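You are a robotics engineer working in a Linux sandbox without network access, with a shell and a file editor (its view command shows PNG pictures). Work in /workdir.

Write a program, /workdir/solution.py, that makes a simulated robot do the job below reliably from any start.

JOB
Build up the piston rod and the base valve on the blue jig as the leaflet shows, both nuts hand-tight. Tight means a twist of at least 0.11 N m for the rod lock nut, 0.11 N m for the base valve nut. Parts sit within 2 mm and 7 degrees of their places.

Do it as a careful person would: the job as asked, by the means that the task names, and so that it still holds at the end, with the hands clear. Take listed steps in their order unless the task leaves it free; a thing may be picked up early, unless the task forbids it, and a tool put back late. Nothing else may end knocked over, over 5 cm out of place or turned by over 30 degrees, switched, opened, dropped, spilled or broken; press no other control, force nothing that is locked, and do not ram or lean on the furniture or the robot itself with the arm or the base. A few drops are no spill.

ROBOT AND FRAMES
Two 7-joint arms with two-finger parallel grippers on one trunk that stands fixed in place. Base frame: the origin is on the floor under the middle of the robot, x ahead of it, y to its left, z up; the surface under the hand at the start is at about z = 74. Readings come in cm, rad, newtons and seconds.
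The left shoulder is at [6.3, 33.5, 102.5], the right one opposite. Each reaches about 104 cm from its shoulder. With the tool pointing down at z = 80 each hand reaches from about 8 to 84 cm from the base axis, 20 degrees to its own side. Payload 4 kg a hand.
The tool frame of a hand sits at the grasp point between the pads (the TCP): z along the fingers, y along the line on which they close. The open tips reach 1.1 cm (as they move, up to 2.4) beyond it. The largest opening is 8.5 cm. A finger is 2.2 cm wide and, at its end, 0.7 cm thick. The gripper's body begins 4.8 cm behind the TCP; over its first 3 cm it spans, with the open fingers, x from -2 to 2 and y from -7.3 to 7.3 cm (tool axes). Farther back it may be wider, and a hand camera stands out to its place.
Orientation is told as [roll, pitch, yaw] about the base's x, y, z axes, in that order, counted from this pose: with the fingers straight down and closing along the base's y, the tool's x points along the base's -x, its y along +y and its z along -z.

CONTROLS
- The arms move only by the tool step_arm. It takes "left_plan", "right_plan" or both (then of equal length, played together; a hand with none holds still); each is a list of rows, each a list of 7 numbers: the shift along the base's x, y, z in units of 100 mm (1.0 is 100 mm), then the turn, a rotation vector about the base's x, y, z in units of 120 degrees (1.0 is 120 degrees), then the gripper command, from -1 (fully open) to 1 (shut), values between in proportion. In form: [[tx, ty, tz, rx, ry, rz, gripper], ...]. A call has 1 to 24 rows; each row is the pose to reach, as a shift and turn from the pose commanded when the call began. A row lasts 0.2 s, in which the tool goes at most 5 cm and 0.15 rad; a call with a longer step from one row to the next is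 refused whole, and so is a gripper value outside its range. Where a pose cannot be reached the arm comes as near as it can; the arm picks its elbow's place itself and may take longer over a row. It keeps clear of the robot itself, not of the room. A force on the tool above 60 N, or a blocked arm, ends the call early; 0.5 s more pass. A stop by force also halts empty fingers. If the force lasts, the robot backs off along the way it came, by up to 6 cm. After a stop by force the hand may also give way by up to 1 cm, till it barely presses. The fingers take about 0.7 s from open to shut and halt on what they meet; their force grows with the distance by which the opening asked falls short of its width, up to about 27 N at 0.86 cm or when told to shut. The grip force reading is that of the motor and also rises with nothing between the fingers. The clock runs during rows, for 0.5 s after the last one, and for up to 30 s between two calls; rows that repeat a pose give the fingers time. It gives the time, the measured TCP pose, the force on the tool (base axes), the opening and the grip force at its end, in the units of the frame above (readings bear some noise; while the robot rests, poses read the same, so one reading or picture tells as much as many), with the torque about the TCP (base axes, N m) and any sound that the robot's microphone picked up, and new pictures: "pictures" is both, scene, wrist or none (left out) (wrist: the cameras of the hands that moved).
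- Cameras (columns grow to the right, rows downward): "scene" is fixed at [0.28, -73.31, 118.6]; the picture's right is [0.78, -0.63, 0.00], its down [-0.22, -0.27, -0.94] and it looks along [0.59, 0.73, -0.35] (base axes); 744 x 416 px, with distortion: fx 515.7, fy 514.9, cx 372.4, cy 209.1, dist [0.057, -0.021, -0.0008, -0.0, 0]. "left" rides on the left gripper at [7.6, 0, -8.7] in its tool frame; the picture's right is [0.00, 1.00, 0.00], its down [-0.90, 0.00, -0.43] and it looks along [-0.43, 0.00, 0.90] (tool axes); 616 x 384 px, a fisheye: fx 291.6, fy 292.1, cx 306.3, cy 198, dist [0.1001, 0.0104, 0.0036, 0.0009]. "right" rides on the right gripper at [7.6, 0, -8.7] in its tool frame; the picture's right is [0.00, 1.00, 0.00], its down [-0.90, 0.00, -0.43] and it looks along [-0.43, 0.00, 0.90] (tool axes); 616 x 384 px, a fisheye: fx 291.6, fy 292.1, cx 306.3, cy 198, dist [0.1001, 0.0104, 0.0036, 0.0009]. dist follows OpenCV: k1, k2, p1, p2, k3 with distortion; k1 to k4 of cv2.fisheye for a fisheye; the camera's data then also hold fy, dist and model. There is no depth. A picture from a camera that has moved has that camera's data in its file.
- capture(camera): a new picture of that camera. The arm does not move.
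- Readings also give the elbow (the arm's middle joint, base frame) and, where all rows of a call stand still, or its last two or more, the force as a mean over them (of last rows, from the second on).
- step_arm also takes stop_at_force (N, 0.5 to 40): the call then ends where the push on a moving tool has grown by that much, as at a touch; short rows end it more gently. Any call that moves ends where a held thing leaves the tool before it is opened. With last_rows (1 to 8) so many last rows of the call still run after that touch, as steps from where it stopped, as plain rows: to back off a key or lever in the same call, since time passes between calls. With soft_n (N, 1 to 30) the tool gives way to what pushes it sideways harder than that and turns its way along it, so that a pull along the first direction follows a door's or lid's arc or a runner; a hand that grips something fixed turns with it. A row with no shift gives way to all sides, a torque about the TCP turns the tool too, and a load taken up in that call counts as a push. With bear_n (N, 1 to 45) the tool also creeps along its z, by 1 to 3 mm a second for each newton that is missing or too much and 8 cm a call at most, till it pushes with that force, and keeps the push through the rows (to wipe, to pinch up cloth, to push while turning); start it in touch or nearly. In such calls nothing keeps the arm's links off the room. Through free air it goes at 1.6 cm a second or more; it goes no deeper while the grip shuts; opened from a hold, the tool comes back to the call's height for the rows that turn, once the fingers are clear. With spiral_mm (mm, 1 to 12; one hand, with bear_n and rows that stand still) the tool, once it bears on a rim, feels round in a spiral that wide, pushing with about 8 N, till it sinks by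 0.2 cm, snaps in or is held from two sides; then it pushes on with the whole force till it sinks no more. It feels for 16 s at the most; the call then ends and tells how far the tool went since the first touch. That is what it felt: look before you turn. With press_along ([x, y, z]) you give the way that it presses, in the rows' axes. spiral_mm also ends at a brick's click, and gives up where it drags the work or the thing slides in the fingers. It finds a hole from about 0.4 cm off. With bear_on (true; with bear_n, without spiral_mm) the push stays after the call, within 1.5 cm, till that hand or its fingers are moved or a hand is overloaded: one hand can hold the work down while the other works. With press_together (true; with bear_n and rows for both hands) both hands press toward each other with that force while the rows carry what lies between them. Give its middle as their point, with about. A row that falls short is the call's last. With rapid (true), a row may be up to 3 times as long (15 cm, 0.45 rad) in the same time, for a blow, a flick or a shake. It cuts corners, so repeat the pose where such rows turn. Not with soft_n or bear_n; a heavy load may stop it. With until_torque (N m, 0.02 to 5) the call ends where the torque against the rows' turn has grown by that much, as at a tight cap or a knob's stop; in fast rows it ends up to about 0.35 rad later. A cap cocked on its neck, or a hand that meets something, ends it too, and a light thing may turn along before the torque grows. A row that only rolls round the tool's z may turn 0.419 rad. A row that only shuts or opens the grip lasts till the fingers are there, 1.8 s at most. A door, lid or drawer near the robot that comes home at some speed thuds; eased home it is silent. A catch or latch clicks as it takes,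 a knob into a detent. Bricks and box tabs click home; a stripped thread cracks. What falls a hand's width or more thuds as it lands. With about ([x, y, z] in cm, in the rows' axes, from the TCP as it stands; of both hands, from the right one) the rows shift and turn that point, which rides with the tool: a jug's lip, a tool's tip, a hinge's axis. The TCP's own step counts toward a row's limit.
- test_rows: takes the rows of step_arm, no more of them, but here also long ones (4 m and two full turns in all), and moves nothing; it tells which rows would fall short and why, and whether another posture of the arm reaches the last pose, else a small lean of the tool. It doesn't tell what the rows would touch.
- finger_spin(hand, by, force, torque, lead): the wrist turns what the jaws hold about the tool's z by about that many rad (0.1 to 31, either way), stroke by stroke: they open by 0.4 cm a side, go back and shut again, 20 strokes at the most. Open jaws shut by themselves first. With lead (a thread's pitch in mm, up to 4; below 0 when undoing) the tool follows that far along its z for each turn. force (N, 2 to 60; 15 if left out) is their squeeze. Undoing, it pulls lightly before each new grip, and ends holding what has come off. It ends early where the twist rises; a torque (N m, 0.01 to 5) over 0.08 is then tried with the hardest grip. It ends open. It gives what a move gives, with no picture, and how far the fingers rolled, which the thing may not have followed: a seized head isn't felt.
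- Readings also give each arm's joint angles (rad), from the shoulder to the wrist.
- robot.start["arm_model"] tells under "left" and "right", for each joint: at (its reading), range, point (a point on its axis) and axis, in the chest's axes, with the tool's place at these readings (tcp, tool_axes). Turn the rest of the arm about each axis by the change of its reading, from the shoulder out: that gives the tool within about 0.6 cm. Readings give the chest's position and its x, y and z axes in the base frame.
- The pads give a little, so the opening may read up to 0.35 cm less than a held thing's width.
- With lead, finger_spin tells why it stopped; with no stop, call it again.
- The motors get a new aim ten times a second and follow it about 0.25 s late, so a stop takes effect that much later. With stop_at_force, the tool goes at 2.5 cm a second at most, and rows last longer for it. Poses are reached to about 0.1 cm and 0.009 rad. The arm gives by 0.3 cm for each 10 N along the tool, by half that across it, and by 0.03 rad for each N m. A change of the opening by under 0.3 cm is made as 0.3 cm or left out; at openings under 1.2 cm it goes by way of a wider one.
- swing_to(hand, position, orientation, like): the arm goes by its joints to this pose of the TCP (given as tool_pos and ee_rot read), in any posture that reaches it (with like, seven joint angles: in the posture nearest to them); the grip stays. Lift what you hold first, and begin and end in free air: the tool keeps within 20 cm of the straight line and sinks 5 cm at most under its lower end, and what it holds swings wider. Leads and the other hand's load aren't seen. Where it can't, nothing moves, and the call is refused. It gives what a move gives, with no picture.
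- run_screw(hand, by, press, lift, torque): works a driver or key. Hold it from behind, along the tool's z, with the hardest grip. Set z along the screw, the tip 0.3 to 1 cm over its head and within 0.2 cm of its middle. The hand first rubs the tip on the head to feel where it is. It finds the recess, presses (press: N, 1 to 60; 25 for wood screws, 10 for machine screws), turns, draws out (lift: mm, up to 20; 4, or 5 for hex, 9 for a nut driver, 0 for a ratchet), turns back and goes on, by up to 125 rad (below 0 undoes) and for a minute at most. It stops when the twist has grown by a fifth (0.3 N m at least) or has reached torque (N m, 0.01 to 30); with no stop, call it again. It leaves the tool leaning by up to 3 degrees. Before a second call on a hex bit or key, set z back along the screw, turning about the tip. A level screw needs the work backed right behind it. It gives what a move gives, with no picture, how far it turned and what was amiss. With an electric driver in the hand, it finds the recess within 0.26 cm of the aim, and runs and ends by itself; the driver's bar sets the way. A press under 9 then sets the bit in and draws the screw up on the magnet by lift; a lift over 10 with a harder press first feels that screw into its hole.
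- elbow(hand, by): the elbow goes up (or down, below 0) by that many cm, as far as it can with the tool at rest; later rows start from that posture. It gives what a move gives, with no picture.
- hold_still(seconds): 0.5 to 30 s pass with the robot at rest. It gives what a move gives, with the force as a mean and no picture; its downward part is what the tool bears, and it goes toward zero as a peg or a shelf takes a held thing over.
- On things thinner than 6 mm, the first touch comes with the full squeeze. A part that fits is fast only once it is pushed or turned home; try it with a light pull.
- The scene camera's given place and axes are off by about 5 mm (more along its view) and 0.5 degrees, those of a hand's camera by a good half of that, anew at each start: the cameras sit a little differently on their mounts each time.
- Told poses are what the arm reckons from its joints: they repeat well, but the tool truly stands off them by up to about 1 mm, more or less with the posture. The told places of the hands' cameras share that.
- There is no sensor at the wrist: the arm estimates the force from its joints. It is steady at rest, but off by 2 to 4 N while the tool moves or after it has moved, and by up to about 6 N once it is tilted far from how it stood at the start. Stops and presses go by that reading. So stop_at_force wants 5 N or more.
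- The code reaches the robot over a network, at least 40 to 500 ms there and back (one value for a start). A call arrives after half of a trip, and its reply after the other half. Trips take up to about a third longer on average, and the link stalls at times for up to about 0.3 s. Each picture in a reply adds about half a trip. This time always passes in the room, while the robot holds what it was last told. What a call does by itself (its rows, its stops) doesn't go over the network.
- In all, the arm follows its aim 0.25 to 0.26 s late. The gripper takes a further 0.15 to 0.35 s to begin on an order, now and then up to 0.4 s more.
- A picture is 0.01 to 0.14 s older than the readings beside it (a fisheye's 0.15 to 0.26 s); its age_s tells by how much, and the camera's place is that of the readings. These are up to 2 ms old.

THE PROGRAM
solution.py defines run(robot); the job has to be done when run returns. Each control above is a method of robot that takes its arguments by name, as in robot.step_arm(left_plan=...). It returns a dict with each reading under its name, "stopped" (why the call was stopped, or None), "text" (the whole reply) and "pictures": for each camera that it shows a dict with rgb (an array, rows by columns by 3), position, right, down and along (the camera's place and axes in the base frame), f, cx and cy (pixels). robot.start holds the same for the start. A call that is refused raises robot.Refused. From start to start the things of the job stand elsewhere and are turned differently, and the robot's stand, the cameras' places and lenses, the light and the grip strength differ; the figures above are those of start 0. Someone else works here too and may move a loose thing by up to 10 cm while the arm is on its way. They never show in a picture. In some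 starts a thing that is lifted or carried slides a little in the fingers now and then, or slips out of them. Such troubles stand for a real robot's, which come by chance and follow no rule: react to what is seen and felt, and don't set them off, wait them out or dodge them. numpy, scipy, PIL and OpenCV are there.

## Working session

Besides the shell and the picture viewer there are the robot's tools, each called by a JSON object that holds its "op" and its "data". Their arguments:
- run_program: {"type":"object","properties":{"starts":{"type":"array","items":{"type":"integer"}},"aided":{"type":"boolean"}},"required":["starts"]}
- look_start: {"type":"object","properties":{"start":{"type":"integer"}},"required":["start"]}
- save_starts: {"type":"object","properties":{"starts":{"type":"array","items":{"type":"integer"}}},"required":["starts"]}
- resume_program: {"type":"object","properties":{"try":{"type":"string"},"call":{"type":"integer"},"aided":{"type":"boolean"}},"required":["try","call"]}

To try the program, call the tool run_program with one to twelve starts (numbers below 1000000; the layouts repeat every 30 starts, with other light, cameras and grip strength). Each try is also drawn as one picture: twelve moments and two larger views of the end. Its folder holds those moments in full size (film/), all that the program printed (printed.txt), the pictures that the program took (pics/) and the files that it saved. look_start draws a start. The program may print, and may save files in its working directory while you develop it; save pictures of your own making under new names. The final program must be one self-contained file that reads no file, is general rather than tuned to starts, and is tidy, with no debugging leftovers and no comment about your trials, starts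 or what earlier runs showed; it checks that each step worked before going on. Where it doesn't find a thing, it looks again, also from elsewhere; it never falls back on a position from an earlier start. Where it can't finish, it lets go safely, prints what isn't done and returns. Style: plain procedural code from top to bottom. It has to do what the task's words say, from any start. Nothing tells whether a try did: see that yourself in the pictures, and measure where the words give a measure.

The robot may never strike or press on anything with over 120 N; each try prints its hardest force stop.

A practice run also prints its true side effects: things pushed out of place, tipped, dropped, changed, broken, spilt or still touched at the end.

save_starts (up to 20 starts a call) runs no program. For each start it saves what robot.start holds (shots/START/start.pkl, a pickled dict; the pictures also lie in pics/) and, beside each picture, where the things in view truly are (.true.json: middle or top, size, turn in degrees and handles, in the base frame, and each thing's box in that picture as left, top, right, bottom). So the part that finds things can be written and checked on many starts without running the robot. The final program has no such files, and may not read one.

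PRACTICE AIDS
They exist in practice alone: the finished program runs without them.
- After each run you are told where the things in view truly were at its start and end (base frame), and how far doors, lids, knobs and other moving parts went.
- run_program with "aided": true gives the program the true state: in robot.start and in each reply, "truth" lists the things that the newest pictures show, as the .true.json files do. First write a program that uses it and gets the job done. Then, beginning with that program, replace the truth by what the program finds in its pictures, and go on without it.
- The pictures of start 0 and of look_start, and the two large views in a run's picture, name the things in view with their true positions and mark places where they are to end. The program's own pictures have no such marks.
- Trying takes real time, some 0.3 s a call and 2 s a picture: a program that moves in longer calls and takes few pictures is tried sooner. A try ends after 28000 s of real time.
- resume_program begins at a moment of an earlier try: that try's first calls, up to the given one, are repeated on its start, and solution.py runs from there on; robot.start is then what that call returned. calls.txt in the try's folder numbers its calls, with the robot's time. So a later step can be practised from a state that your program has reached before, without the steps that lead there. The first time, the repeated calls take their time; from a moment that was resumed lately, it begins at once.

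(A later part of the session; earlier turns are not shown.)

View /tmp/a.png

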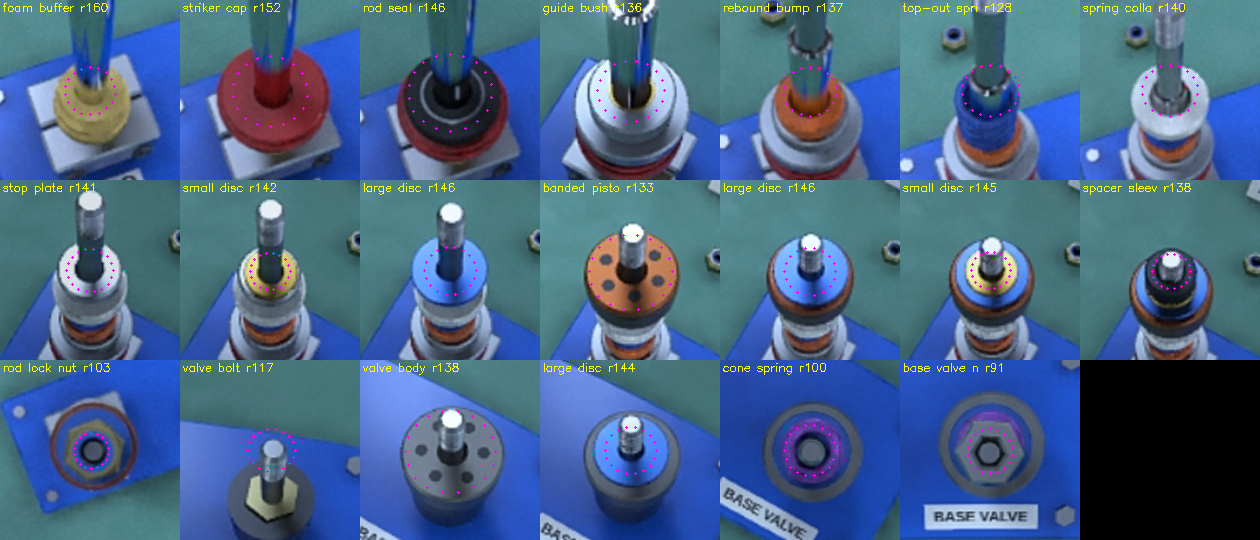

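```bash
cd /workdir/dev; ls; wc -l p*.py tail.py; cat p1_core.py
```

```text
an.py
ba.py
base.py
build.sh
data_run.py
dio.py
e1.py
e10.py
e11.py
e12.py
e13.py
e14.py
e15.py
e16.py
e17.py
e18.py
e19.py
e2.py
e20.py
e21.py
e3.py
e4.py
e5.py
e6.py
e7.py
e8.py
e9.py
ed.py
fing.py
geo.py
lay.pkl
lib.py
mont.py
mounts.pkl
old_p2.txt
old_p4.txt
p1_core.py
p2_see.py
p3_plan.py
p4_job.py
stock.pkl
surv.pkl
t1.py
t2.py
t3.py
tail.py
x1.py
x2.py
x3.py
x4.py
x5.py
x6.py
x_head.py
  275 p1_core.py
  199 p2_see.py
  164 p3_plan.py
  338 p4_job.py
   66 tail.py
 1042 total
"""Builds up the piston rod and the base valve on the blue jig.

Lengths are in cm, angles in degrees. A pose is (x, y, z, azimuth, tilt): the fingers lean
by the tilt from straight down toward the azimuth, with the hand camera on the upper side.
"""
from collections import namedtuple
from itertools import product
from types import SimpleNamespace

import cv2
import numpy as np
from scipy import ndimage, optimize
from scipy.spatial.transform import Rotation

TABLE = 74.0
TRAVEL = 106.0
CELL = 0.15
WIDE = 8.5
SIDE = {"left": 1, "right": -1}
CAMERA_PLACE = np.array([7.6, 0.0, -8.7])
CAMERA_AXES = np.array([[0, 1, 0], [-0.9026, 0, -0.4305], [-0.4305, 0, 0.9026]])
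TOOL_AT_ZERO = np.diag([-1.0, 1.0, -1.0])

JIG_SIZE, BOARD_SIZE = (20.0, 9.0), (17.0, 11.0)
SCREW_TOP, CLAMP_TOP, SHOULDER, PEG_SEAT = TABLE + 1.42, TABLE + 4.2, TABLE + 15.6, TABLE + 1.9
PITCH, NUT_FLATS = 0.125, 1.7
NUDGES = [(0, 0)] + [(0.09, angle) for angle in (0, 180, 90, 270)] + [(0.16, angle) for angle in (45, 225, 135, 315, 0, 180, 90, 270)]

# What the parts go onto: how far along the jig it stands, its top, and the radii of the edges on that top.
POSTS = {"rod": (4.5, TABLE + 20.5, (0.2, 0.5)),
         "nest": (-5.5, TABLE + 4.15, (1.4, 1.75)),
         "bolt": (-5.5, TABLE + 7.65, (0.2, 0.45))}

# The pads take a part where it has this width, this far (lift) above its foot. From afar it is a spot:
# radius, tones of its rim, blueness of its core. From close by its top has the tones of face at the radius ring.
Part = namedtuple("Part", "size height width lift spot ring face")
PARTS = {
    "foam buffer": Part(3.4, 2.6, 3.4, 0.2, (2.08, 0.50, -0.38, 0.02, -0.40), 1.0, (0.51, -0.41, 0.20)),
    "striker cap": Part(4.4, 1.0, 4.4, 0.15, (2.55, 1.28, 0.10, -0.76, 0.05), 1.4, (1.36, 0.10, -0.84)),
    "rod seal": Part(3.6, 0.9, 3.6, 0.2, (1.88, 0.34, 0.12, -0.70, 0.05), 1.5, (0.35, 0.12, -0.93)),
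    "guide bush": Part(4.2, 2.0, 2.8, 0.8, (2.22, 0.34, 0.13, 0.07, -0.02), 1.1, (0.34, 0.13, 0.0)),
    "rebound bumper": Part(2.5, 1.0, 2.5, 0.15, (1.66, 0.87, -0.32, -0.21, -0.13), 0.95, (1.02, -0.54, -0.25)),
    "top-out spring": Part(2.2, 2.6, 2.2, 0.3, (1.47, -0.02, 0.59, -0.65, 0.59), 0.92, (-0.01, 0.68, -0.45)),
    "spring collar": Part(2.8, 0.8, 2.8, 0.15, (1.61, 0.37, 0.07, 0.44, 0.04), 1.0, (0.36, 0.07, 0.43)),
    "stop plate": Part(2.3, 0.5, 2.3, -0.4, (1.25, 0.36, 0.12, -0.05, 0.10), 0.8, (0.35, 0.12, -0.18)),
    "small disc": Part(1.9, 0.2, 1.9, -0.4, (1.05, 0.49, -0.28, -0.20, -0.05), 0.7, (0.56, -0.55, -0.45)),
    "large disc": Part(2.7, 0.2, 2.7, -0.4, (1.5, 0.0, 0.56, -0.25, 0.25), 0.9, (-0.07, 0.64, -0.43)),
    "banded piston": Part(3.2, 1.5, 3.2, 0.15, (1.88, 0.81, -0.26, -0.59, -0.30), 1.35, (0.88, -0.38, -0.61)),
    "spacer sleeve": Part(1.8, 1.0, 1.8, 0.15, (0.98, 0.24, 0.09, -0.88, 0.08), 0.65, (0.33, 0.12, -0.92)),
    "rod lock nut": Part(1.9, 1.2, 1.7, 0.2, (1.01, 0.29, 0.04, -0.21, 0.27), 0.52, (0.15, 0.46, -0.37)),
    "valve bolt": Part(1.9, 4.1, 0.8, 1.0, (1.05, 0.35, -0.15, -0.18, -0.14), 0.68, (0.40, -0.20, -0.25)),
    "valve body": Part(3.6, 1.1, 3.6, 0.15, (1.89, 0.37, 0.08, -0.21, 0.09), 1.5, (0.36, 0.08, -0.20)),
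    "cone spring": Part(2.05, 1.2, 1.95, 0.12, (1.36, 0.56, 0.55, -0.48, 0.31), 0.8, (0.80, 0.80, -0.56)),
    "base valve nut": Part(1.9, 0.85, 1.7, 0.15, (0.98, 0.32, 0.08, -0.07, 0.08), 0.62, (0.34, 0.09, -0.08)),
}

# The leaflet's steps: the part, what it goes onto, and how high over the bench its foot comes to lie.
STEPS = [("foam buffer", "rod", 4.2), ("striker cap", "rod", 6.8), ("rod seal", "rod", 7.8),
         ("guide bush", "rod", 8.7), ("rebound bumper", "rod", 10.7), ("top-out spring", "rod", 11.7),
         ("spring collar", "rod", 14.25), ("stop plate", "rod", 15.65), ("small disc", "rod", 16.2),
         ("large disc", "rod", 16.4), ("banded piston", "rod", 16.65), ("large disc", "rod", 18.2),
         ("small disc", "rod", 18.45), ("spacer sleeve", "rod", 18.7), ("rod lock nut", "rod", 19.7),
         ("valve bolt", "nest", 3.55), ("valve body", "bolt", 4.35), ("large disc", "bolt", 5.5),
         ("cone spring", "bolt", 5.7), ("base valve nut", "bolt", 6.9)]

now = SimpleNamespace()


# ---------------------------------------------------------------- moving

def heading(angle):
    return np.array([np.cos(np.radians(angle)), np.sin(np.radians(angle))])


def wrap(angle, period=360):
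    return (angle + period / 2) % period - period / 2


def tool_axes(azimuth, tilt):
    turn = Rotation.from_euler("ZY", [azimuth, -tilt], degrees=True)
    return turn.as_matrix() @ np.diag([1.0, -1.0, -1.0])


def measured_axes(hand):
    return Rotation.from_euler("xyz", now.reply[hand + "_ee_rot"]).as_matrix() @ TOOL_AT_ZERO


def pose_of(hand):
    axes = measured_axes(hand)
    azimuth = np.degrees(np.arctan2(axes[0, 1], -axes[1, 1]))
    tilt = np.degrees(np.arctan2(axes[2, 0], -axes[2, 2]))
    return np.array([*now.reply[hand + "_tool_pos"], azimuth, tilt])


def opening(hand):
    return now.reply[hand + "_gripper_width"]


def shifted(pose, dx=0.0, dy=0.0, dz=0.0):
    return np.array(pose, float) + [dx, dy, dz, 0, 0]


def at_height(pose, z):
    return shifted(pose, dz=z - pose[2])


def note(hand, reply, wanted=None):
    """Keeps a reply, and the pose from which the hand's next rows count: its readings scatter round that pose."""
    now.reply = reply
    place, axes = np.array(reply[hand + "_tool_pos"]), measured_axes(hand)
    if wanted is not None and np.abs(wanted[:3] - place).max() < 0.12:
        turn = Rotation.from_matrix(tool_axes(*wanted[3:]) @ axes.T).as_rotvec()
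        place, axes = place + 0.7 * (wanted[:3] - place), Rotation.from_rotvec(0.7 * turn).as_matrix() @ axes
    now.aim[hand] = place, axes


def rows_for(hand, poses):
    place, axes = now.aim[hand]
    rows = []
    for pose in poses:
        turn = Rotation.from_matrix(tool_axes(*pose[3:]) @ axes.T).as_rotvec() / np.radians(120)
        rows.append([float(v) for v in (*(pose[:3] - place) / 10, *turn, now.grip[hand])])
    return rows


def set_width(hand, width):
    now.grip[hand] = float(np.clip(1 - width / 4.27, -1, 1))


def jaws(hand, width, **options):
    set_width(hand, width)
    now.reply = now.robot.step_arm(**{hand + "_plan": [[0, 0, 0, 0, 0, 0, now.grip[hand]]] * 3}, **options)


def move(hand, *targets, step=4.5, turn=7.5, width=None, hold=0, **options):
    """Goes through the poses in straight lines; tells whether the last one was reached."""
    if width is not None:
        set_width(hand, width)
    path, pose = [], pose_of(hand)
    for target in targets:
        way = np.array(target, float) - pose
        way[3] = wrap(way[3])
        count = int(max(1, np.ceil(np.linalg.norm(way[:3]) / step), np.ceil(np.hypot(*way[3:]) / turn)))
        path += [pose + way * (k + 1) / count for k in range(count)]
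        pose = path[-1]
    path += [pose] * hold
    while path:
        part, path = path[:24], path[24:]
        note(hand, now.robot.step_arm(**{hand + "_plan": rows_for(hand, part)}, **options), part[-1])
        miss = pose_of(hand) - part[-1]
        if now.reply["stopped"] or np.abs(miss[:3]).max() > 0.5 or np.abs(wrap(miss[3:])).max() > 2.5:
            return False
    return True


def lower(hand, pose, step, force):
    """Goes straight down to the pose; tells whether it got there without a touch."""
    heights = np.linspace(pose_of(hand)[2], pose[2], int(abs(pose_of(hand)[2] - pose[2]) / step) + 2)[1:]
    for first in range(0, len(heights), 24):
        rows = rows_for(hand, [at_height(pose, z) for z in heights[first:first + 24]])
        reply = now.robot.step_arm(**{hand + "_plan": rows}, stop_at_force=force)
        note(hand, reply, at_height(pose, reply[hand + "_tool_pos"][2] if reply["stopped"] else heights[first:first + 24][-1]))
        if reply["stopped"]:
            return False
    return True


def arm_posture(hand, pose):
    """Joint angles with the elbow straight up, the wrist's distance from the shoulder, and the elbow."""
    side, axes, upper, fore = SIDE[hand], tool_axes(*pose[3:]), 42.1, 31.4
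    shoulder = np.array([6.0, 33.0 * side, 102.5])
    wrist = np.array(pose[:3]) - 31.0 * axes[:, 2] - shoulder
    span, plane = np.linalg.norm(wrist), np.arctan2(wrist[1], wrist[0])
    bend = np.arccos(np.clip((span ** 2 - upper ** 2 - fore ** 2) / (2 * upper * fore), -1, 1))
    lean = np.arccos(wrist[2] / span) - np.arctan2(fore * np.sin(bend), upper + fore * np.cos(bend))
    rest = Rotation.from_euler("ZY", [plane, lean + bend]).as_matrix().T @ axes @ np.diag([-1.0, -1.0, 1.0])
    roll, pitch, spin = np.arctan2(rest[1, 2], rest[0, 2]), np.arccos(np.clip(rest[2, 2], -1, 1)), np.arctan2(rest[2, 1], -rest[2, 0])
    if abs(roll) > np.pi / 2:
        roll, pitch, spin = wrap(roll + np.pi, 2 * np.pi), -pitch, wrap(spin + np.pi, 2 * np.pi)
    elbow = shoulder + upper * np.array([np.sin(lean) * np.cos(plane), np.sin(lean) * np.sin(plane), np.cos(lean)])
    return np.array([-side * plane, lean, 0, bend, side * roll, pitch, side * spin]), span, elbow


def swing(hand, pose):
    """Goes by the joints to a pose in free air, ending with the elbow up."""
    orientation = Rotation.from_matrix(tool_axes(*pose[3:]) @ TOOL_AT_ZERO).as_euler("xyz")
    try:
        note(hand, now.robot.swing_to(hand=hand, position=[float(v) for v in pose[:3]], orientation=orientation.tolist(),
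                                      like=arm_posture(hand, pose)[0].tolist()), pose)
    except now.robot.Refused:
        return False
    return np.abs(pose_of(hand)[:3] - pose[:3]).max() < 1


def roll(hand, angle):
    """Turns the hand about its fingers' axis, counterclockwise as seen from above."""
    axis, count = -measured_axes(hand)[:, 2], int(abs(angle) / 20) + 1
    rows = [[0, 0, 0, *(float(v) for v in axis * angle / 120 * (k + 1) / count), now.grip[hand]] for k in range(count)]
    note(hand, now.robot.step_arm(**{hand + "_plan": rows}))


def entry_over(hand, pose):
    """A pose at travel height over this one, drawn toward the shoulder as far as the reach needs."""
    entry = at_height(pose, max(TRAVEL, pose[2]))
    inward = np.array([6, 33 * SIDE[hand]]) + 31 * tool_axes(*pose[3:])[:2, 2] - pose[:2]
    for _ in range(25):
        if arm_posture(hand, entry)[1] < 71:
            break
        entry = shifted(entry, *inward / np.linalg.norm(inward))
    return entry


def rise(hand):
    pose = pose_of(hand)
    if pose[2] < TRAVEL - 1:
        move(hand, at_height(pose, min(pose[2] + 4, TRAVEL)), entry_over(hand, pose))


def rest_pose(hand):
    return np.array([30, 52 * SIDE[hand], 110, 0, 10.0])


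def park(hand):
    if np.linalg.norm(pose_of(hand)[:3] - rest_pose(hand)[:3]) > 3:
        rise(hand)
        if not swing(hand, rest_pose(hand)):
            move(hand, rest_pose(hand))


def travel(hand, pose):
    """Clears the other hand away and goes to a pose at travel height."""
    park("left" if hand == "right" else "right")
    rise(hand)
    if swing(hand, pose) or swing(hand, pose):
        return True
    park(hand)
    return swing(hand, pose) or move(hand, pose)


# ---------------------------------------------------------------- cameras

def mounted(view, mount):
    """The view with its camera placed by the tool's pose and a correction of the mount."""
    axes = CAMERA_AXES @ Rotation.from_rotvec(mount[3:]).as_matrix().T @ view["tool"].T
    return dict(view, axes=axes, place=view["tcp"] + view["tool"] @ (CAMERA_PLACE + mount[:3]))


def tones(rgb):
    """Redness, blueness and lightness of each pixel as logarithms, counted from the green bench's."""
    logs = np.log(cv2.GaussianBlur(rgb.astype(np.float32), (0, 0), 0.6) + 12)
    tone = np.dstack([logs[..., 0] - logs[..., 1], logs[..., 2] - logs[..., 1], logs[..., 1]])
    bench = (tone[..., 0] < -0.2) & (np.abs(tone[..., 1]) < 0.3) & (tone[..., 2] > 4)
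    return tone - (np.median(tone[bench], axis=0) if bench.sum() > 500 else np.float32([-0.4, -0.1, 4.9]))


def look(hand):
    now.reply = now.robot.step_arm(**{hand + "_plan": [[0, 0, 0, 0, 0, 0, now.grip[hand]]]}, pictures="wrist")
    view = dict(now.reply["pictures"][hand], hand=hand, tool=measured_axes(hand), opening=opening(hand),
                tcp=np.array(now.reply[hand + "_tool_pos"]))
    view["tone"] = tones(view["rgb"])
    return mounted(view, now.mount[hand])


def project(view, points):
    local = (np.asarray(points, float) - view["place"]) @ view["axes"].T
    off = np.hypot(local[..., 0], local[..., 1]) + 1e-9
    angle = np.arctan2(off, local[..., 2])
    scale = angle * np.polyval([*view["dist"][3::-1], 1], angle ** 2) / off
    return local[..., :2] * scale[..., None] * [view["f"], view["fy"]] + [view["cx"], view["cy"]]


def camera_over(x, y, z, azimuth, tilt):
    """The pose that puts the hand's camera at this place."""
    return np.array([*(np.array([x, y, z]) - tool_axes(azimuth, tilt) @ CAMERA_PLACE), azimuth, tilt])
```

```bash
cd /workdir/dev; cat p2_see.py
```

```text
# ---------------------------------------------------------------- finding things

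def sample(view, points):
    """The tones at these points, and where the picture shows them free of the fingers."""
    pixels = project(view, points).astype(np.float32)
    column, row = pixels[..., 0], pixels[..., 1]
    aside = np.abs(column - view["cx"])
    clear = (row > 3) & (aside < 300) & ((row < 215) | ((row < 330) & (aside < 11 * view["opening"] - 10)))
    return cv2.remap(view["tone"], column, row, cv2.INTER_LINEAR), clear


def level_grid(centre, half, step, z):
    xs, ys = (c + np.arange(-round(h / step), round(h / step) + 1) * step for c, h in zip(centre, half))
    return np.stack(np.meshgrid(xs, ys, [z], indexing="ij"), -1)[:, :, 0]


def fused(views, grid):
    """Tones on the grid as the median of the three steepest views, and where any view shows it."""
    layers, slants = [], []
    for view in views:
        tone, clear = sample(view, grid)
        ray = grid - view["place"]
        layers.append(tone)
        slants.append(np.where(clear, np.hypot(ray[..., 0], ray[..., 1]) / -ray[..., 2], 9))
    order = np.argsort(slants, axis=0)[:3]
    layers = np.take_along_axis(np.array(layers), order[..., None], 0)
    slants = np.take_along_axis(np.array(slants), order, 0)
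    return np.median(np.where(slants[..., None] < 1.1, layers, layers[0]), axis=0), slants[0] < 1.1


def large_patches(mask):
    labels, _ = ndimage.label(mask)
    return (labels > 0) & (np.bincount(labels.ravel())[labels] * CELL ** 2 > 25)


def bare_bench(tone, seen):
    colour = np.hypot(tone[..., 0], tone[..., 1])
    green = ((colour < 0.1) & seen).astype(np.float32)
    light = cv2.GaussianBlur(tone[..., 2] * green, (0, 0), 14) / (cv2.GaussianBlur(green, (0, 0), 14) + 1e-3)
    odd = np.hypot(colour, 0.3 * (tone[..., 2] - light))
    return large_patches((cv2.GaussianBlur(odd, (0, 0), 1) < 0.15) & seen)


def bare_board(tone, seen):
    return large_patches((np.hypot(tone[..., 0] - 0.35, tone[..., 1] - 0.09) < 0.15) & (tone[..., 2] > 0.15) & seen)


def on_plate(plate, along, across):
    middle, angle = plate
    return middle + along * heading(angle) + across * heading(angle + 90)


def beyond(points, plate, size):
    """How far the points lie outside the edge of a plate, given as its middle and heading."""
    offset = points[..., :2] - plate[0]
    return np.maximum(np.abs(offset @ heading(plate[1])) - size[0] / 2, np.abs(offset @ heading(plate[1] + 90)) - size[1] / 2)


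def find_plate(mask, grid, size):
    """Middle and heading of the rectangle of this size that the mask fills best, or None."""
    around, coarse = level_grid((0, 0), (12.6, 12.6), 2 * CELL, 0), mask[::2, ::2].astype(np.float32)
    best, plate = 0.55, None
    for angle in range(0, 180, 2):
        edge = beyond(around, ((0, 0), angle), size)
        inner, outer = (edge < 0) & (edge > -1.5), (edge > 0) & (edge < 1.5)
        fill = cv2.filter2D(coarse, -1, inner / inner.sum() - outer / outer.sum())
        if fill.max() > best:
            best, plate = fill.max(), (grid[::2, ::2, :2].reshape(-1, 2)[fill.argmax()], angle)
    return plate


def find_jig(tone, grid):
    """The blue plate, heading from the nest toward the rod's clamp, or None."""
    blue = (tone[..., 1] > 0.5) & (tone[..., 0] < 0.2)
    jig = find_plate(blue, grid, JIG_SIZE)
    if jig is None:
        return None
    ends = [beyond(grid, (on_plate(jig, along, 0), jig[1]), (4.5, 4.5)) < 0 for along in (4.5, -4.5)]
    return jig[0], jig[1] + (0 if tone[..., 2][ends[0]].mean() > tone[..., 2][ends[1]].mean() else 180)


def find_leaflet(bench, grid):
    """The x of the leaflet's foot and the y of its two ends, or None."""
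    rows, columns = np.flatnonzero(bench.sum(axis=1) > 60), np.flatnonzero(bench.sum(axis=0) > 60)
    inner = np.s_[rows[0] + 15:rows[-1] - 15, columns[0] + 15:columns[-1] - 15]
    labels, count = ndimage.label(ndimage.binary_opening(~bench[inner], np.ones((3, 3)), iterations=18))
    best = None
    for label in np.unique(labels[-20:]):
        points = grid[inner][labels == label]
        if label and (best is None or len(points) > len(best)):
            best = points
    if best is None:
        return None
    foot = best[best[:, 0] < best[:, 0].min() + 2.5]
    return best[:, 0].min(), foot[:, 1].min(), foot[:, 1].max()



def small_things(tone, seen, bench, grid):
    """Spots that have the size of a part: each one's place, and its looks (radius, rim tones, core blueness)."""
    ground = bench | (beyond(grid, now.jig, JIG_SIZE) < 0.3) | (beyond(grid, now.board, BOARD_SIZE) < 0.3)
    depth = cv2.GaussianBlur(ndimage.distance_transform_edt(~ground) * CELL, (0, 0), 1)
    peaks = (depth == ndimage.maximum_filter(depth, 19)) & (depth > 0.5) & (depth < 2.7)
    spots = []
    for i, j in np.argwhere(peaks):
        near = np.s_[max(i - 25, 0):i + 26, max(j - 25, 0):j + 26]
        places, radius = grid[near][..., :2], depth[i, j] + 0.1
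        away = np.linalg.norm(places - grid[i, j, :2], axis=-1)
        if not seen[near][away < radius + 0.3].all() or ground[near][np.abs(away - radius - 0.7) < 0.15].mean() < 0.6:
            continue
        body = ~ground[near] & (away < radius + 0.4)
        xy, radius = places[body].mean(axis=0), np.sqrt(body.sum() / np.pi) * CELL
        away = np.linalg.norm(places - xy, axis=-1)
        rim = np.median(tone[near][(away > 0.45 * radius) & (away < 0.8 * radius)], axis=0)
        if all(np.linalg.norm(xy - other) > 1.4 for other, _ in spots):
            spots.append((xy, np.r_[radius, rim, tone[near][away < 0.4, 1].mean()]))
    return spots


def rings(view, centres, radii):
    """Tones on level circles round each centre, as centre x radius x direction x tone."""
    angles = np.arange(0, 360, 7.5)
    offsets = np.r_[heading(angles), [0 * angles]].T * np.asarray(radii)[:, None, None]
    pixels = project(view, np.reshape(centres, (-1, 1, 3)) + offsets.reshape(-1, 3)).astype(np.float32)
    tone = cv2.remap(view["tone"], pixels[..., 0], pixels[..., 1], cv2.INTER_LINEAR)
    return tone.reshape(-1, len(radii), len(angles), 3)


def round_centre(view, guess, inner, outer, reach):
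    """The point near the guess, at its height, round which edges between these radii run most evenly."""
    centre, radii = np.array(guess, float), np.arange(inner - 0.06, outer + 0.12, 0.06)
    for half, step in ((reach, 0.12), (0.12, 0.04), (0.04, 0.01)):
        centres = level_grid(centre[:2], (half, half), step, centre[2]).reshape(-1, 3)
        tone = rings(view, centres, radii) * [1, 1, 0.6]
        edges = tone[:, 2:] - tone[:, :-2]
        edges /= np.sqrt(1 + (edges ** 2).sum(axis=-1, keepdims=True) / 0.3 ** 2)
        centre = centres[(edges.mean(axis=2) ** 2).sum(axis=(1, 2)).argmax()]
    return centre


def screw_pixel(view, guess):
    """Where the picture shows the jig's screw that is near this point, or None."""
    centre = np.array(guess)
    for _ in range(5):
        grid = level_grid(centre[:2], (0.92, 0.92), 0.04, centre[2])
        tone, clear = sample(view, grid)
        away, blue = np.linalg.norm(grid - centre, axis=-1), tone[..., 1] - tone[..., 0]
        plate, head = np.percentile(blue[away < 0.8], 75), np.percentile(blue[away < 0.6], 10)
        weight = np.clip(2 * (plate - blue) / (plate - head + 1e-3) - 0.5, 0, 1) * (away < 0.68)
        if not clear.all() or plate - head < 0.35 or not weight.any():
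            return None
        centre = np.tensordot(weight, grid) / weight.sum()
    alone = np.percentile(blue[np.abs(away - 0.7) < 0.05], 5) > 0.6 * plate + 0.4 * head
    return project(view, centre) if alone and 0.35 < weight.sum() * 0.04 ** 2 < 1.0 else None


def screws_of(jig):
    return np.array([[*on_plate(jig, along, across), SCREW_TOP] for along in (-8.8, 8.8) for across in (-3.3, 3.3)])


def fit_mount(views):
    """The camera's mount and the jig's place that best explain where the views show its screws, or None."""
    def misses(values):
        screws = screws_of((values[6:8], values[8]))
        pixels = [project(mounted(view, values[:6]), screws[k]) - pixel for view, k, pixel in sightings]
        return np.r_[np.ravel(pixels), values[:3], values[3:6] * 50]

    values = np.r_[np.zeros(6), now.jig[0], now.jig[1]]
    for _ in range(3):
        sightings = [(view, k, screw_pixel(mounted(view, values[:6]), screw))
                     for view in views for k, screw in enumerate(screws_of((values[6:8], values[8])))]
        sightings = [sighting for sighting in sightings if sighting[2] is not None]
        if len(sightings) < 4:
            return None
        fit = optimize.least_squares(misses, values, x_scale="jac", loss="soft_l1", f_scale=0.5)
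        values = fit.x
    good = len(sightings) >= 10 and np.median(np.abs(fit.fun)) < 0.5
    return (values[:6], (values[6:8], values[8])) if good else None


def corner_heading(view, centre, radius):
    """Where a corner of the hexagon round this centre points."""
    tone = rings(view, centre, [radius - 0.06, radius, radius + 0.06, radius + 0.4])[0] * [1, 1, 0.4]
    inside = np.linalg.norm(tone[:3] - np.median(tone[3], axis=0), axis=-1).mean(axis=0)
    return np.degrees(np.angle(inside @ np.exp(6j * np.radians(np.arange(0, 360, 7.5))))) / 6


def part_centre(view, name, xy, foot, reach):
    part = PARTS[name]
    radii = POSTS["bolt"][2] if name == "valve bolt" else (0.35, part.size / 2 + 0.15)
    return round_centre(view, [*xy, foot + part.height], *radii, reach)[:2]


def face_share(view, name, xy, foot):
    """How much of the way round this place the picture shows the top of this part."""
    part = PARTS[name]
    tone = rings(view, [*xy, foot + (0.7 if name == "valve bolt" else part.height)], [part.ring])[0, 0]
    return (np.linalg.norm((tone - part.face) * [1, 1, 0.4], axis=-1) < 0.25).mean()
```

```bash
cd /workdir/dev; cat p3_plan.py
```

```text
# ---------------------------------------------------------------- choosing poses

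def finger_reach(width):
    return np.sqrt(5.749 ** 2 - (width / 2 - 0.57) ** 2) - 3.3


def grip_point(width, tilt):
    """Where a part's axis passes between the pads, level with their lowest corners, in the tool's frame."""
    ahead = 1.1 * max(1 - tilt / 38, 0) * heading(tilt)
    return np.array([ahead[0] - 1.1, 0.0, finger_reach(width) + ahead[1]])


def pose_for(xy, z, azimuth, tilt, width):
    """The pose that puts the grip point at this place."""
    return np.array([*(np.array([*xy, z]) - tool_axes(azimuth, tilt) @ grip_point(width, tilt)), azimuth, tilt])


def hand_spheres(width):
    """Spheres (x, y, z, radius in the tool's frame) that cover the fingers, gripper, camera and wrist."""
    tip, half = finger_reach(width), width / 2
    chains = [((0, 0, -9.5, 4.2), (0, 0, -31, 5.2), 8), ((-3.6, 0, -8.8, 2.2), (-3.6, 0, -10.2, 2.2), 2),
              ((4, 0, -12, 1.3), (8.3, 0, -10, 2.1), 4), ((6.8, -3.2, -15.3, 2.2), (6.8, 3.2, -15.3, 2.2), 4)]
    for side in (-1, 1):
        knuckle, joint = (0, side * (half + 1.1), tip - 4, 1.4), (0, side * 5.6, -6.3, 1.8)
        chains += [((x, side * (half + 0.35), tip - 0.3, 0.45), knuckle, 7) for x in (-0.8, 0, 0.8)]
        chains += [(knuckle, joint, 6), (joint, (0, 0, -7, 2.5), 4)]
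    return np.vstack([np.linspace(*chain) for chain in chains])


def block(xy, top, radius=0.0, half=(0.0, 0.0), angle=0.0):
    """A thing that stands on the bench, as an upright box with rounded corners."""
    return [*xy, *half, *heading(angle), radius, top]


def gaps(spheres, blocks):
    """The gap between each sphere (x, y, z, radius) and each block."""
    spheres, blocks = np.array(spheres)[:, None], np.array(blocks)
    dx, dy = spheres[..., 0] - blocks[:, 0], spheres[..., 1] - blocks[:, 1]
    along = np.abs(dx * blocks[:, 4] + dy * blocks[:, 5]) - blocks[:, 2]
    across = np.abs(dy * blocks[:, 4] - dx * blocks[:, 5]) - blocks[:, 3]
    aside = np.maximum(np.hypot(np.maximum(along, 0), np.maximum(across, 0)) - blocks[:, 6], 0)
    return np.hypot(aside, np.maximum(spheres[..., 2] - blocks[:, 7], 0)) - spheres[..., 3]


def clearance(hand, poses, width, blocks):
    """The least gap between the hand or forearm, at any of these poses, and the blocks."""
    local, spheres = hand_spheres(width), []
    for pose in poses:
        axes = tool_axes(*pose[3:])
        spheres.append(np.c_[pose[:3] + local[:, :3] @ axes.T, local[:, 3]])
        spheres.append(np.linspace([*(pose[:3] - 31 * axes[:, 2]), 5.5], [*arm_posture(hand, pose)[2], 5.5], 7))
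    return gaps(np.vstack(spheres), blocks).min()


def strain(hand, pose):
    """How awkward a pose is for the arm; infinite where it is out of reach."""
    joints, span, _ = arm_posture(hand, pose)
    if not 28 < span < 72.6 or abs(joints[5]) > 1.92 or abs(joints[6]) > 2.8 or abs(joints[0]) > 2:
        return np.inf
    return 0.3 * joints[6] ** 2 + 0.3 * joints[5] ** 2 + 0.02 * (max(span - 62, 0) ** 2 + max(38 - span, 0) ** 2)


def post_place(post):
    return on_plate(now.jig, POSTS[post][0], 0)


def blocks_for(hand, but=None):
    """All that this hand has to keep clear of, without the thing or the post that it is going to."""
    foot, low, high = now.leaflet
    blocks = [block((foot + k + 10, (low + high) / 2), TABLE + 2.2 * k + 2.5, 0, (10.5, (high - low) / 2 + 0.7))
              for k in range(12)]
    blocks += [block(now.jig[0], TABLE + 1.4, 0, np.divide(JIG_SIZE, 2), now.jig[1]),
               block(now.board[0], TABLE + 1.1, 0, np.divide(BOARD_SIZE, 2), now.board[1]),
               block(post_place("rod"), CLAMP_TOP, 0, (2.6, 2.6), now.jig[1]),
               block(rest_pose(hand)[:2] * [1, -1], 150, 9)]
    stacked = [("rod", POSTS["rod"][1], 0.6), ("nest", POSTS["nest"][1], 1.6)]
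    stacked += [(post, TABLE + seat + PARTS[name].height, PARTS[name].size / 2) for name, post, seat in now.done]
    blocks += [block(post_place(post), top, radius) for post, top, radius in stacked
               if but not in list(POSTS) or POSTS[post][0] != POSTS[but][0]]
    others = [thing for thing in now.things if thing is not but]
    return blocks + [block(thing.xy, thing.foot + PARTS[thing.name].height, PARTS[thing.name].size / 2) for thing in others]


def way_cost(hand, way, widths, blocks):
    """What speaks against a way whose stretches are gone with these openings; infinite where it is barred."""
    cost = max(strain(hand, pose) for pose in way[1:])
    if not np.isfinite(cost + strain(hand, way[0])):
        return np.inf
    gap = min(clearance(hand, np.linspace(start, end, 4), width, blocks) for start, end, width in zip(way, way[1:], widths))
    return cost + 2 * max(2.2 - gap, 0) ** 2 if gap > 0.1 else np.inf


def above(xy, pose):
    """The pose that has the camera straight over this place, as high and turned as in the given pose."""
    return camera_over(*xy, pose[2] + (tool_axes(*pose[3:]) @ CAMERA_PLACE)[2], *pose[3:])


def way_to_bench(hand, thing, azimuth, tilt, plumb_view=False):
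    """Entry, viewing pose, hover and grip for a thing that lies on the bench or the disc board."""
    part = PARTS[thing.name]
    grip = pose_for(thing.xy, max(thing.foot + part.lift, TABLE + 0.06), azimuth, tilt, part.width)
    hover = pose_for(thing.xy, TABLE + 5.5, azimuth, tilt, part.width)
    viewing = above(thing.xy, hover) if plumb_view else hover
    return [entry_over(hand, viewing), viewing, hover, grip]


def release_height(step):
    """How low the pads' corners go before the part is let go."""
    part, top, seat = PARTS[step[0]], POSTS[step[1]][1], TABLE + step[2]
    return seat + part.lift if step[1] == "nest" else max(seat + max(part.lift, 0) + 0.25, top - 12)


def way_to_post(hand, step, xy, azimuth, tilt):
    """Entry, a pose short of the post, a pose over it, and the pose where the part is let go."""
    part = PARTS[step[0]]
    over = pose_for(xy, POSTS[step[1]][1] + max(part.lift, 0) + 0.8, azimuth, tilt, part.width)
    short = shifted(over, *-6 * heading(azimuth), 0.5)
    return [entry_over(hand, short), short, over, pose_for(xy, release_height(step), azimuth, tilt, part.width)]


def post_cost(hand, step, azimuth, tilt, blocks):
    way = way_to_post(hand, step, post_place(step[1]), azimuth, tilt)
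    if step[0].endswith("nut"):
        stroke = [np.r_[way[-1][:3], azimuth + turn, 0] for turn in range(-120, 61, 15)]
        spin = arm_posture(hand, way[-1])[0][6] + SIDE[hand] * np.radians([-60, 120])
        if np.abs(spin).max() > 2.75 or clearance(hand, stroke, 3, blocks) < 0.5:
            return np.inf
    return way_cost(hand, way, [PARTS[step[0]].width + 1.2] * 3, blocks)


def tilts_for(step):
    """Nuts are turned with the hand as upright as the reach allows; a long way down the rod needs a leaning hand."""
    name, post, seat = step
    if name == "cone spring":
        return 0, 4, 7
    if not name.endswith("nut"):
        return (38, 33, 44, 50) if post == "rod" and TABLE + seat < SHOULDER else (38, 30, 46, 22)
    for tilt, hand, azimuth in product((0, 1.5, 3), SIDE, range(-60, 61, 10)):
        if np.isfinite(post_cost(hand, step, azimuth, tilt, blocks_for(hand, post))):
            return [tilt]
    return [4.5]


def choose(things, tilts, step=None):
    """The best thing, hand, tilt and azimuths with which to take one of the things and to do the step, or None."""
    best, plan, azimuths = np.inf, None, np.arange(0, 360, 10)
    for tilt, hand in product(tilts, SIDE):
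        blocks = blocks_for(hand, step and step[1])
        puts = np.array([post_cost(hand, step, wrap(now.jig[1] + 90 + a), tilt, blocks) if step else 0 for a in azimuths])
        for thing, azimuth in product(things, azimuths):
            hexagon = step is not None and thing.corner is not None
            if hexagon and tilt < 5 and azimuth % 60:
                continue
            fitting = np.where((azimuths - azimuth) % 60 == 0, puts, np.inf) if hexagon and tilt > 5 else puts
            cost = fitting.min() + 0.15 * abs(tilt - tilts[0]) + 0.3 * (hand != now.hand)
            azimuth, width = wrap(azimuth + (thing.corner or 0)), PARTS[thing.name].width
            if cost < best and (hand, round(azimuth), tilt) not in thing.barred:
                way = way_to_bench(hand, thing, azimuth, tilt, step is not None)
                cost += way_cost(hand, way, (width + 3, width + 3, width + 0.9), blocks_for(hand, thing))
                if cost < best:
                    best, plan = cost, SimpleNamespace(thing=thing, hand=hand, tilt=tilt, take=azimuth, way=way,
                                                       put=wrap(now.jig[1] + 90 + azimuths[fitting.argmin()]))
    return plan
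```

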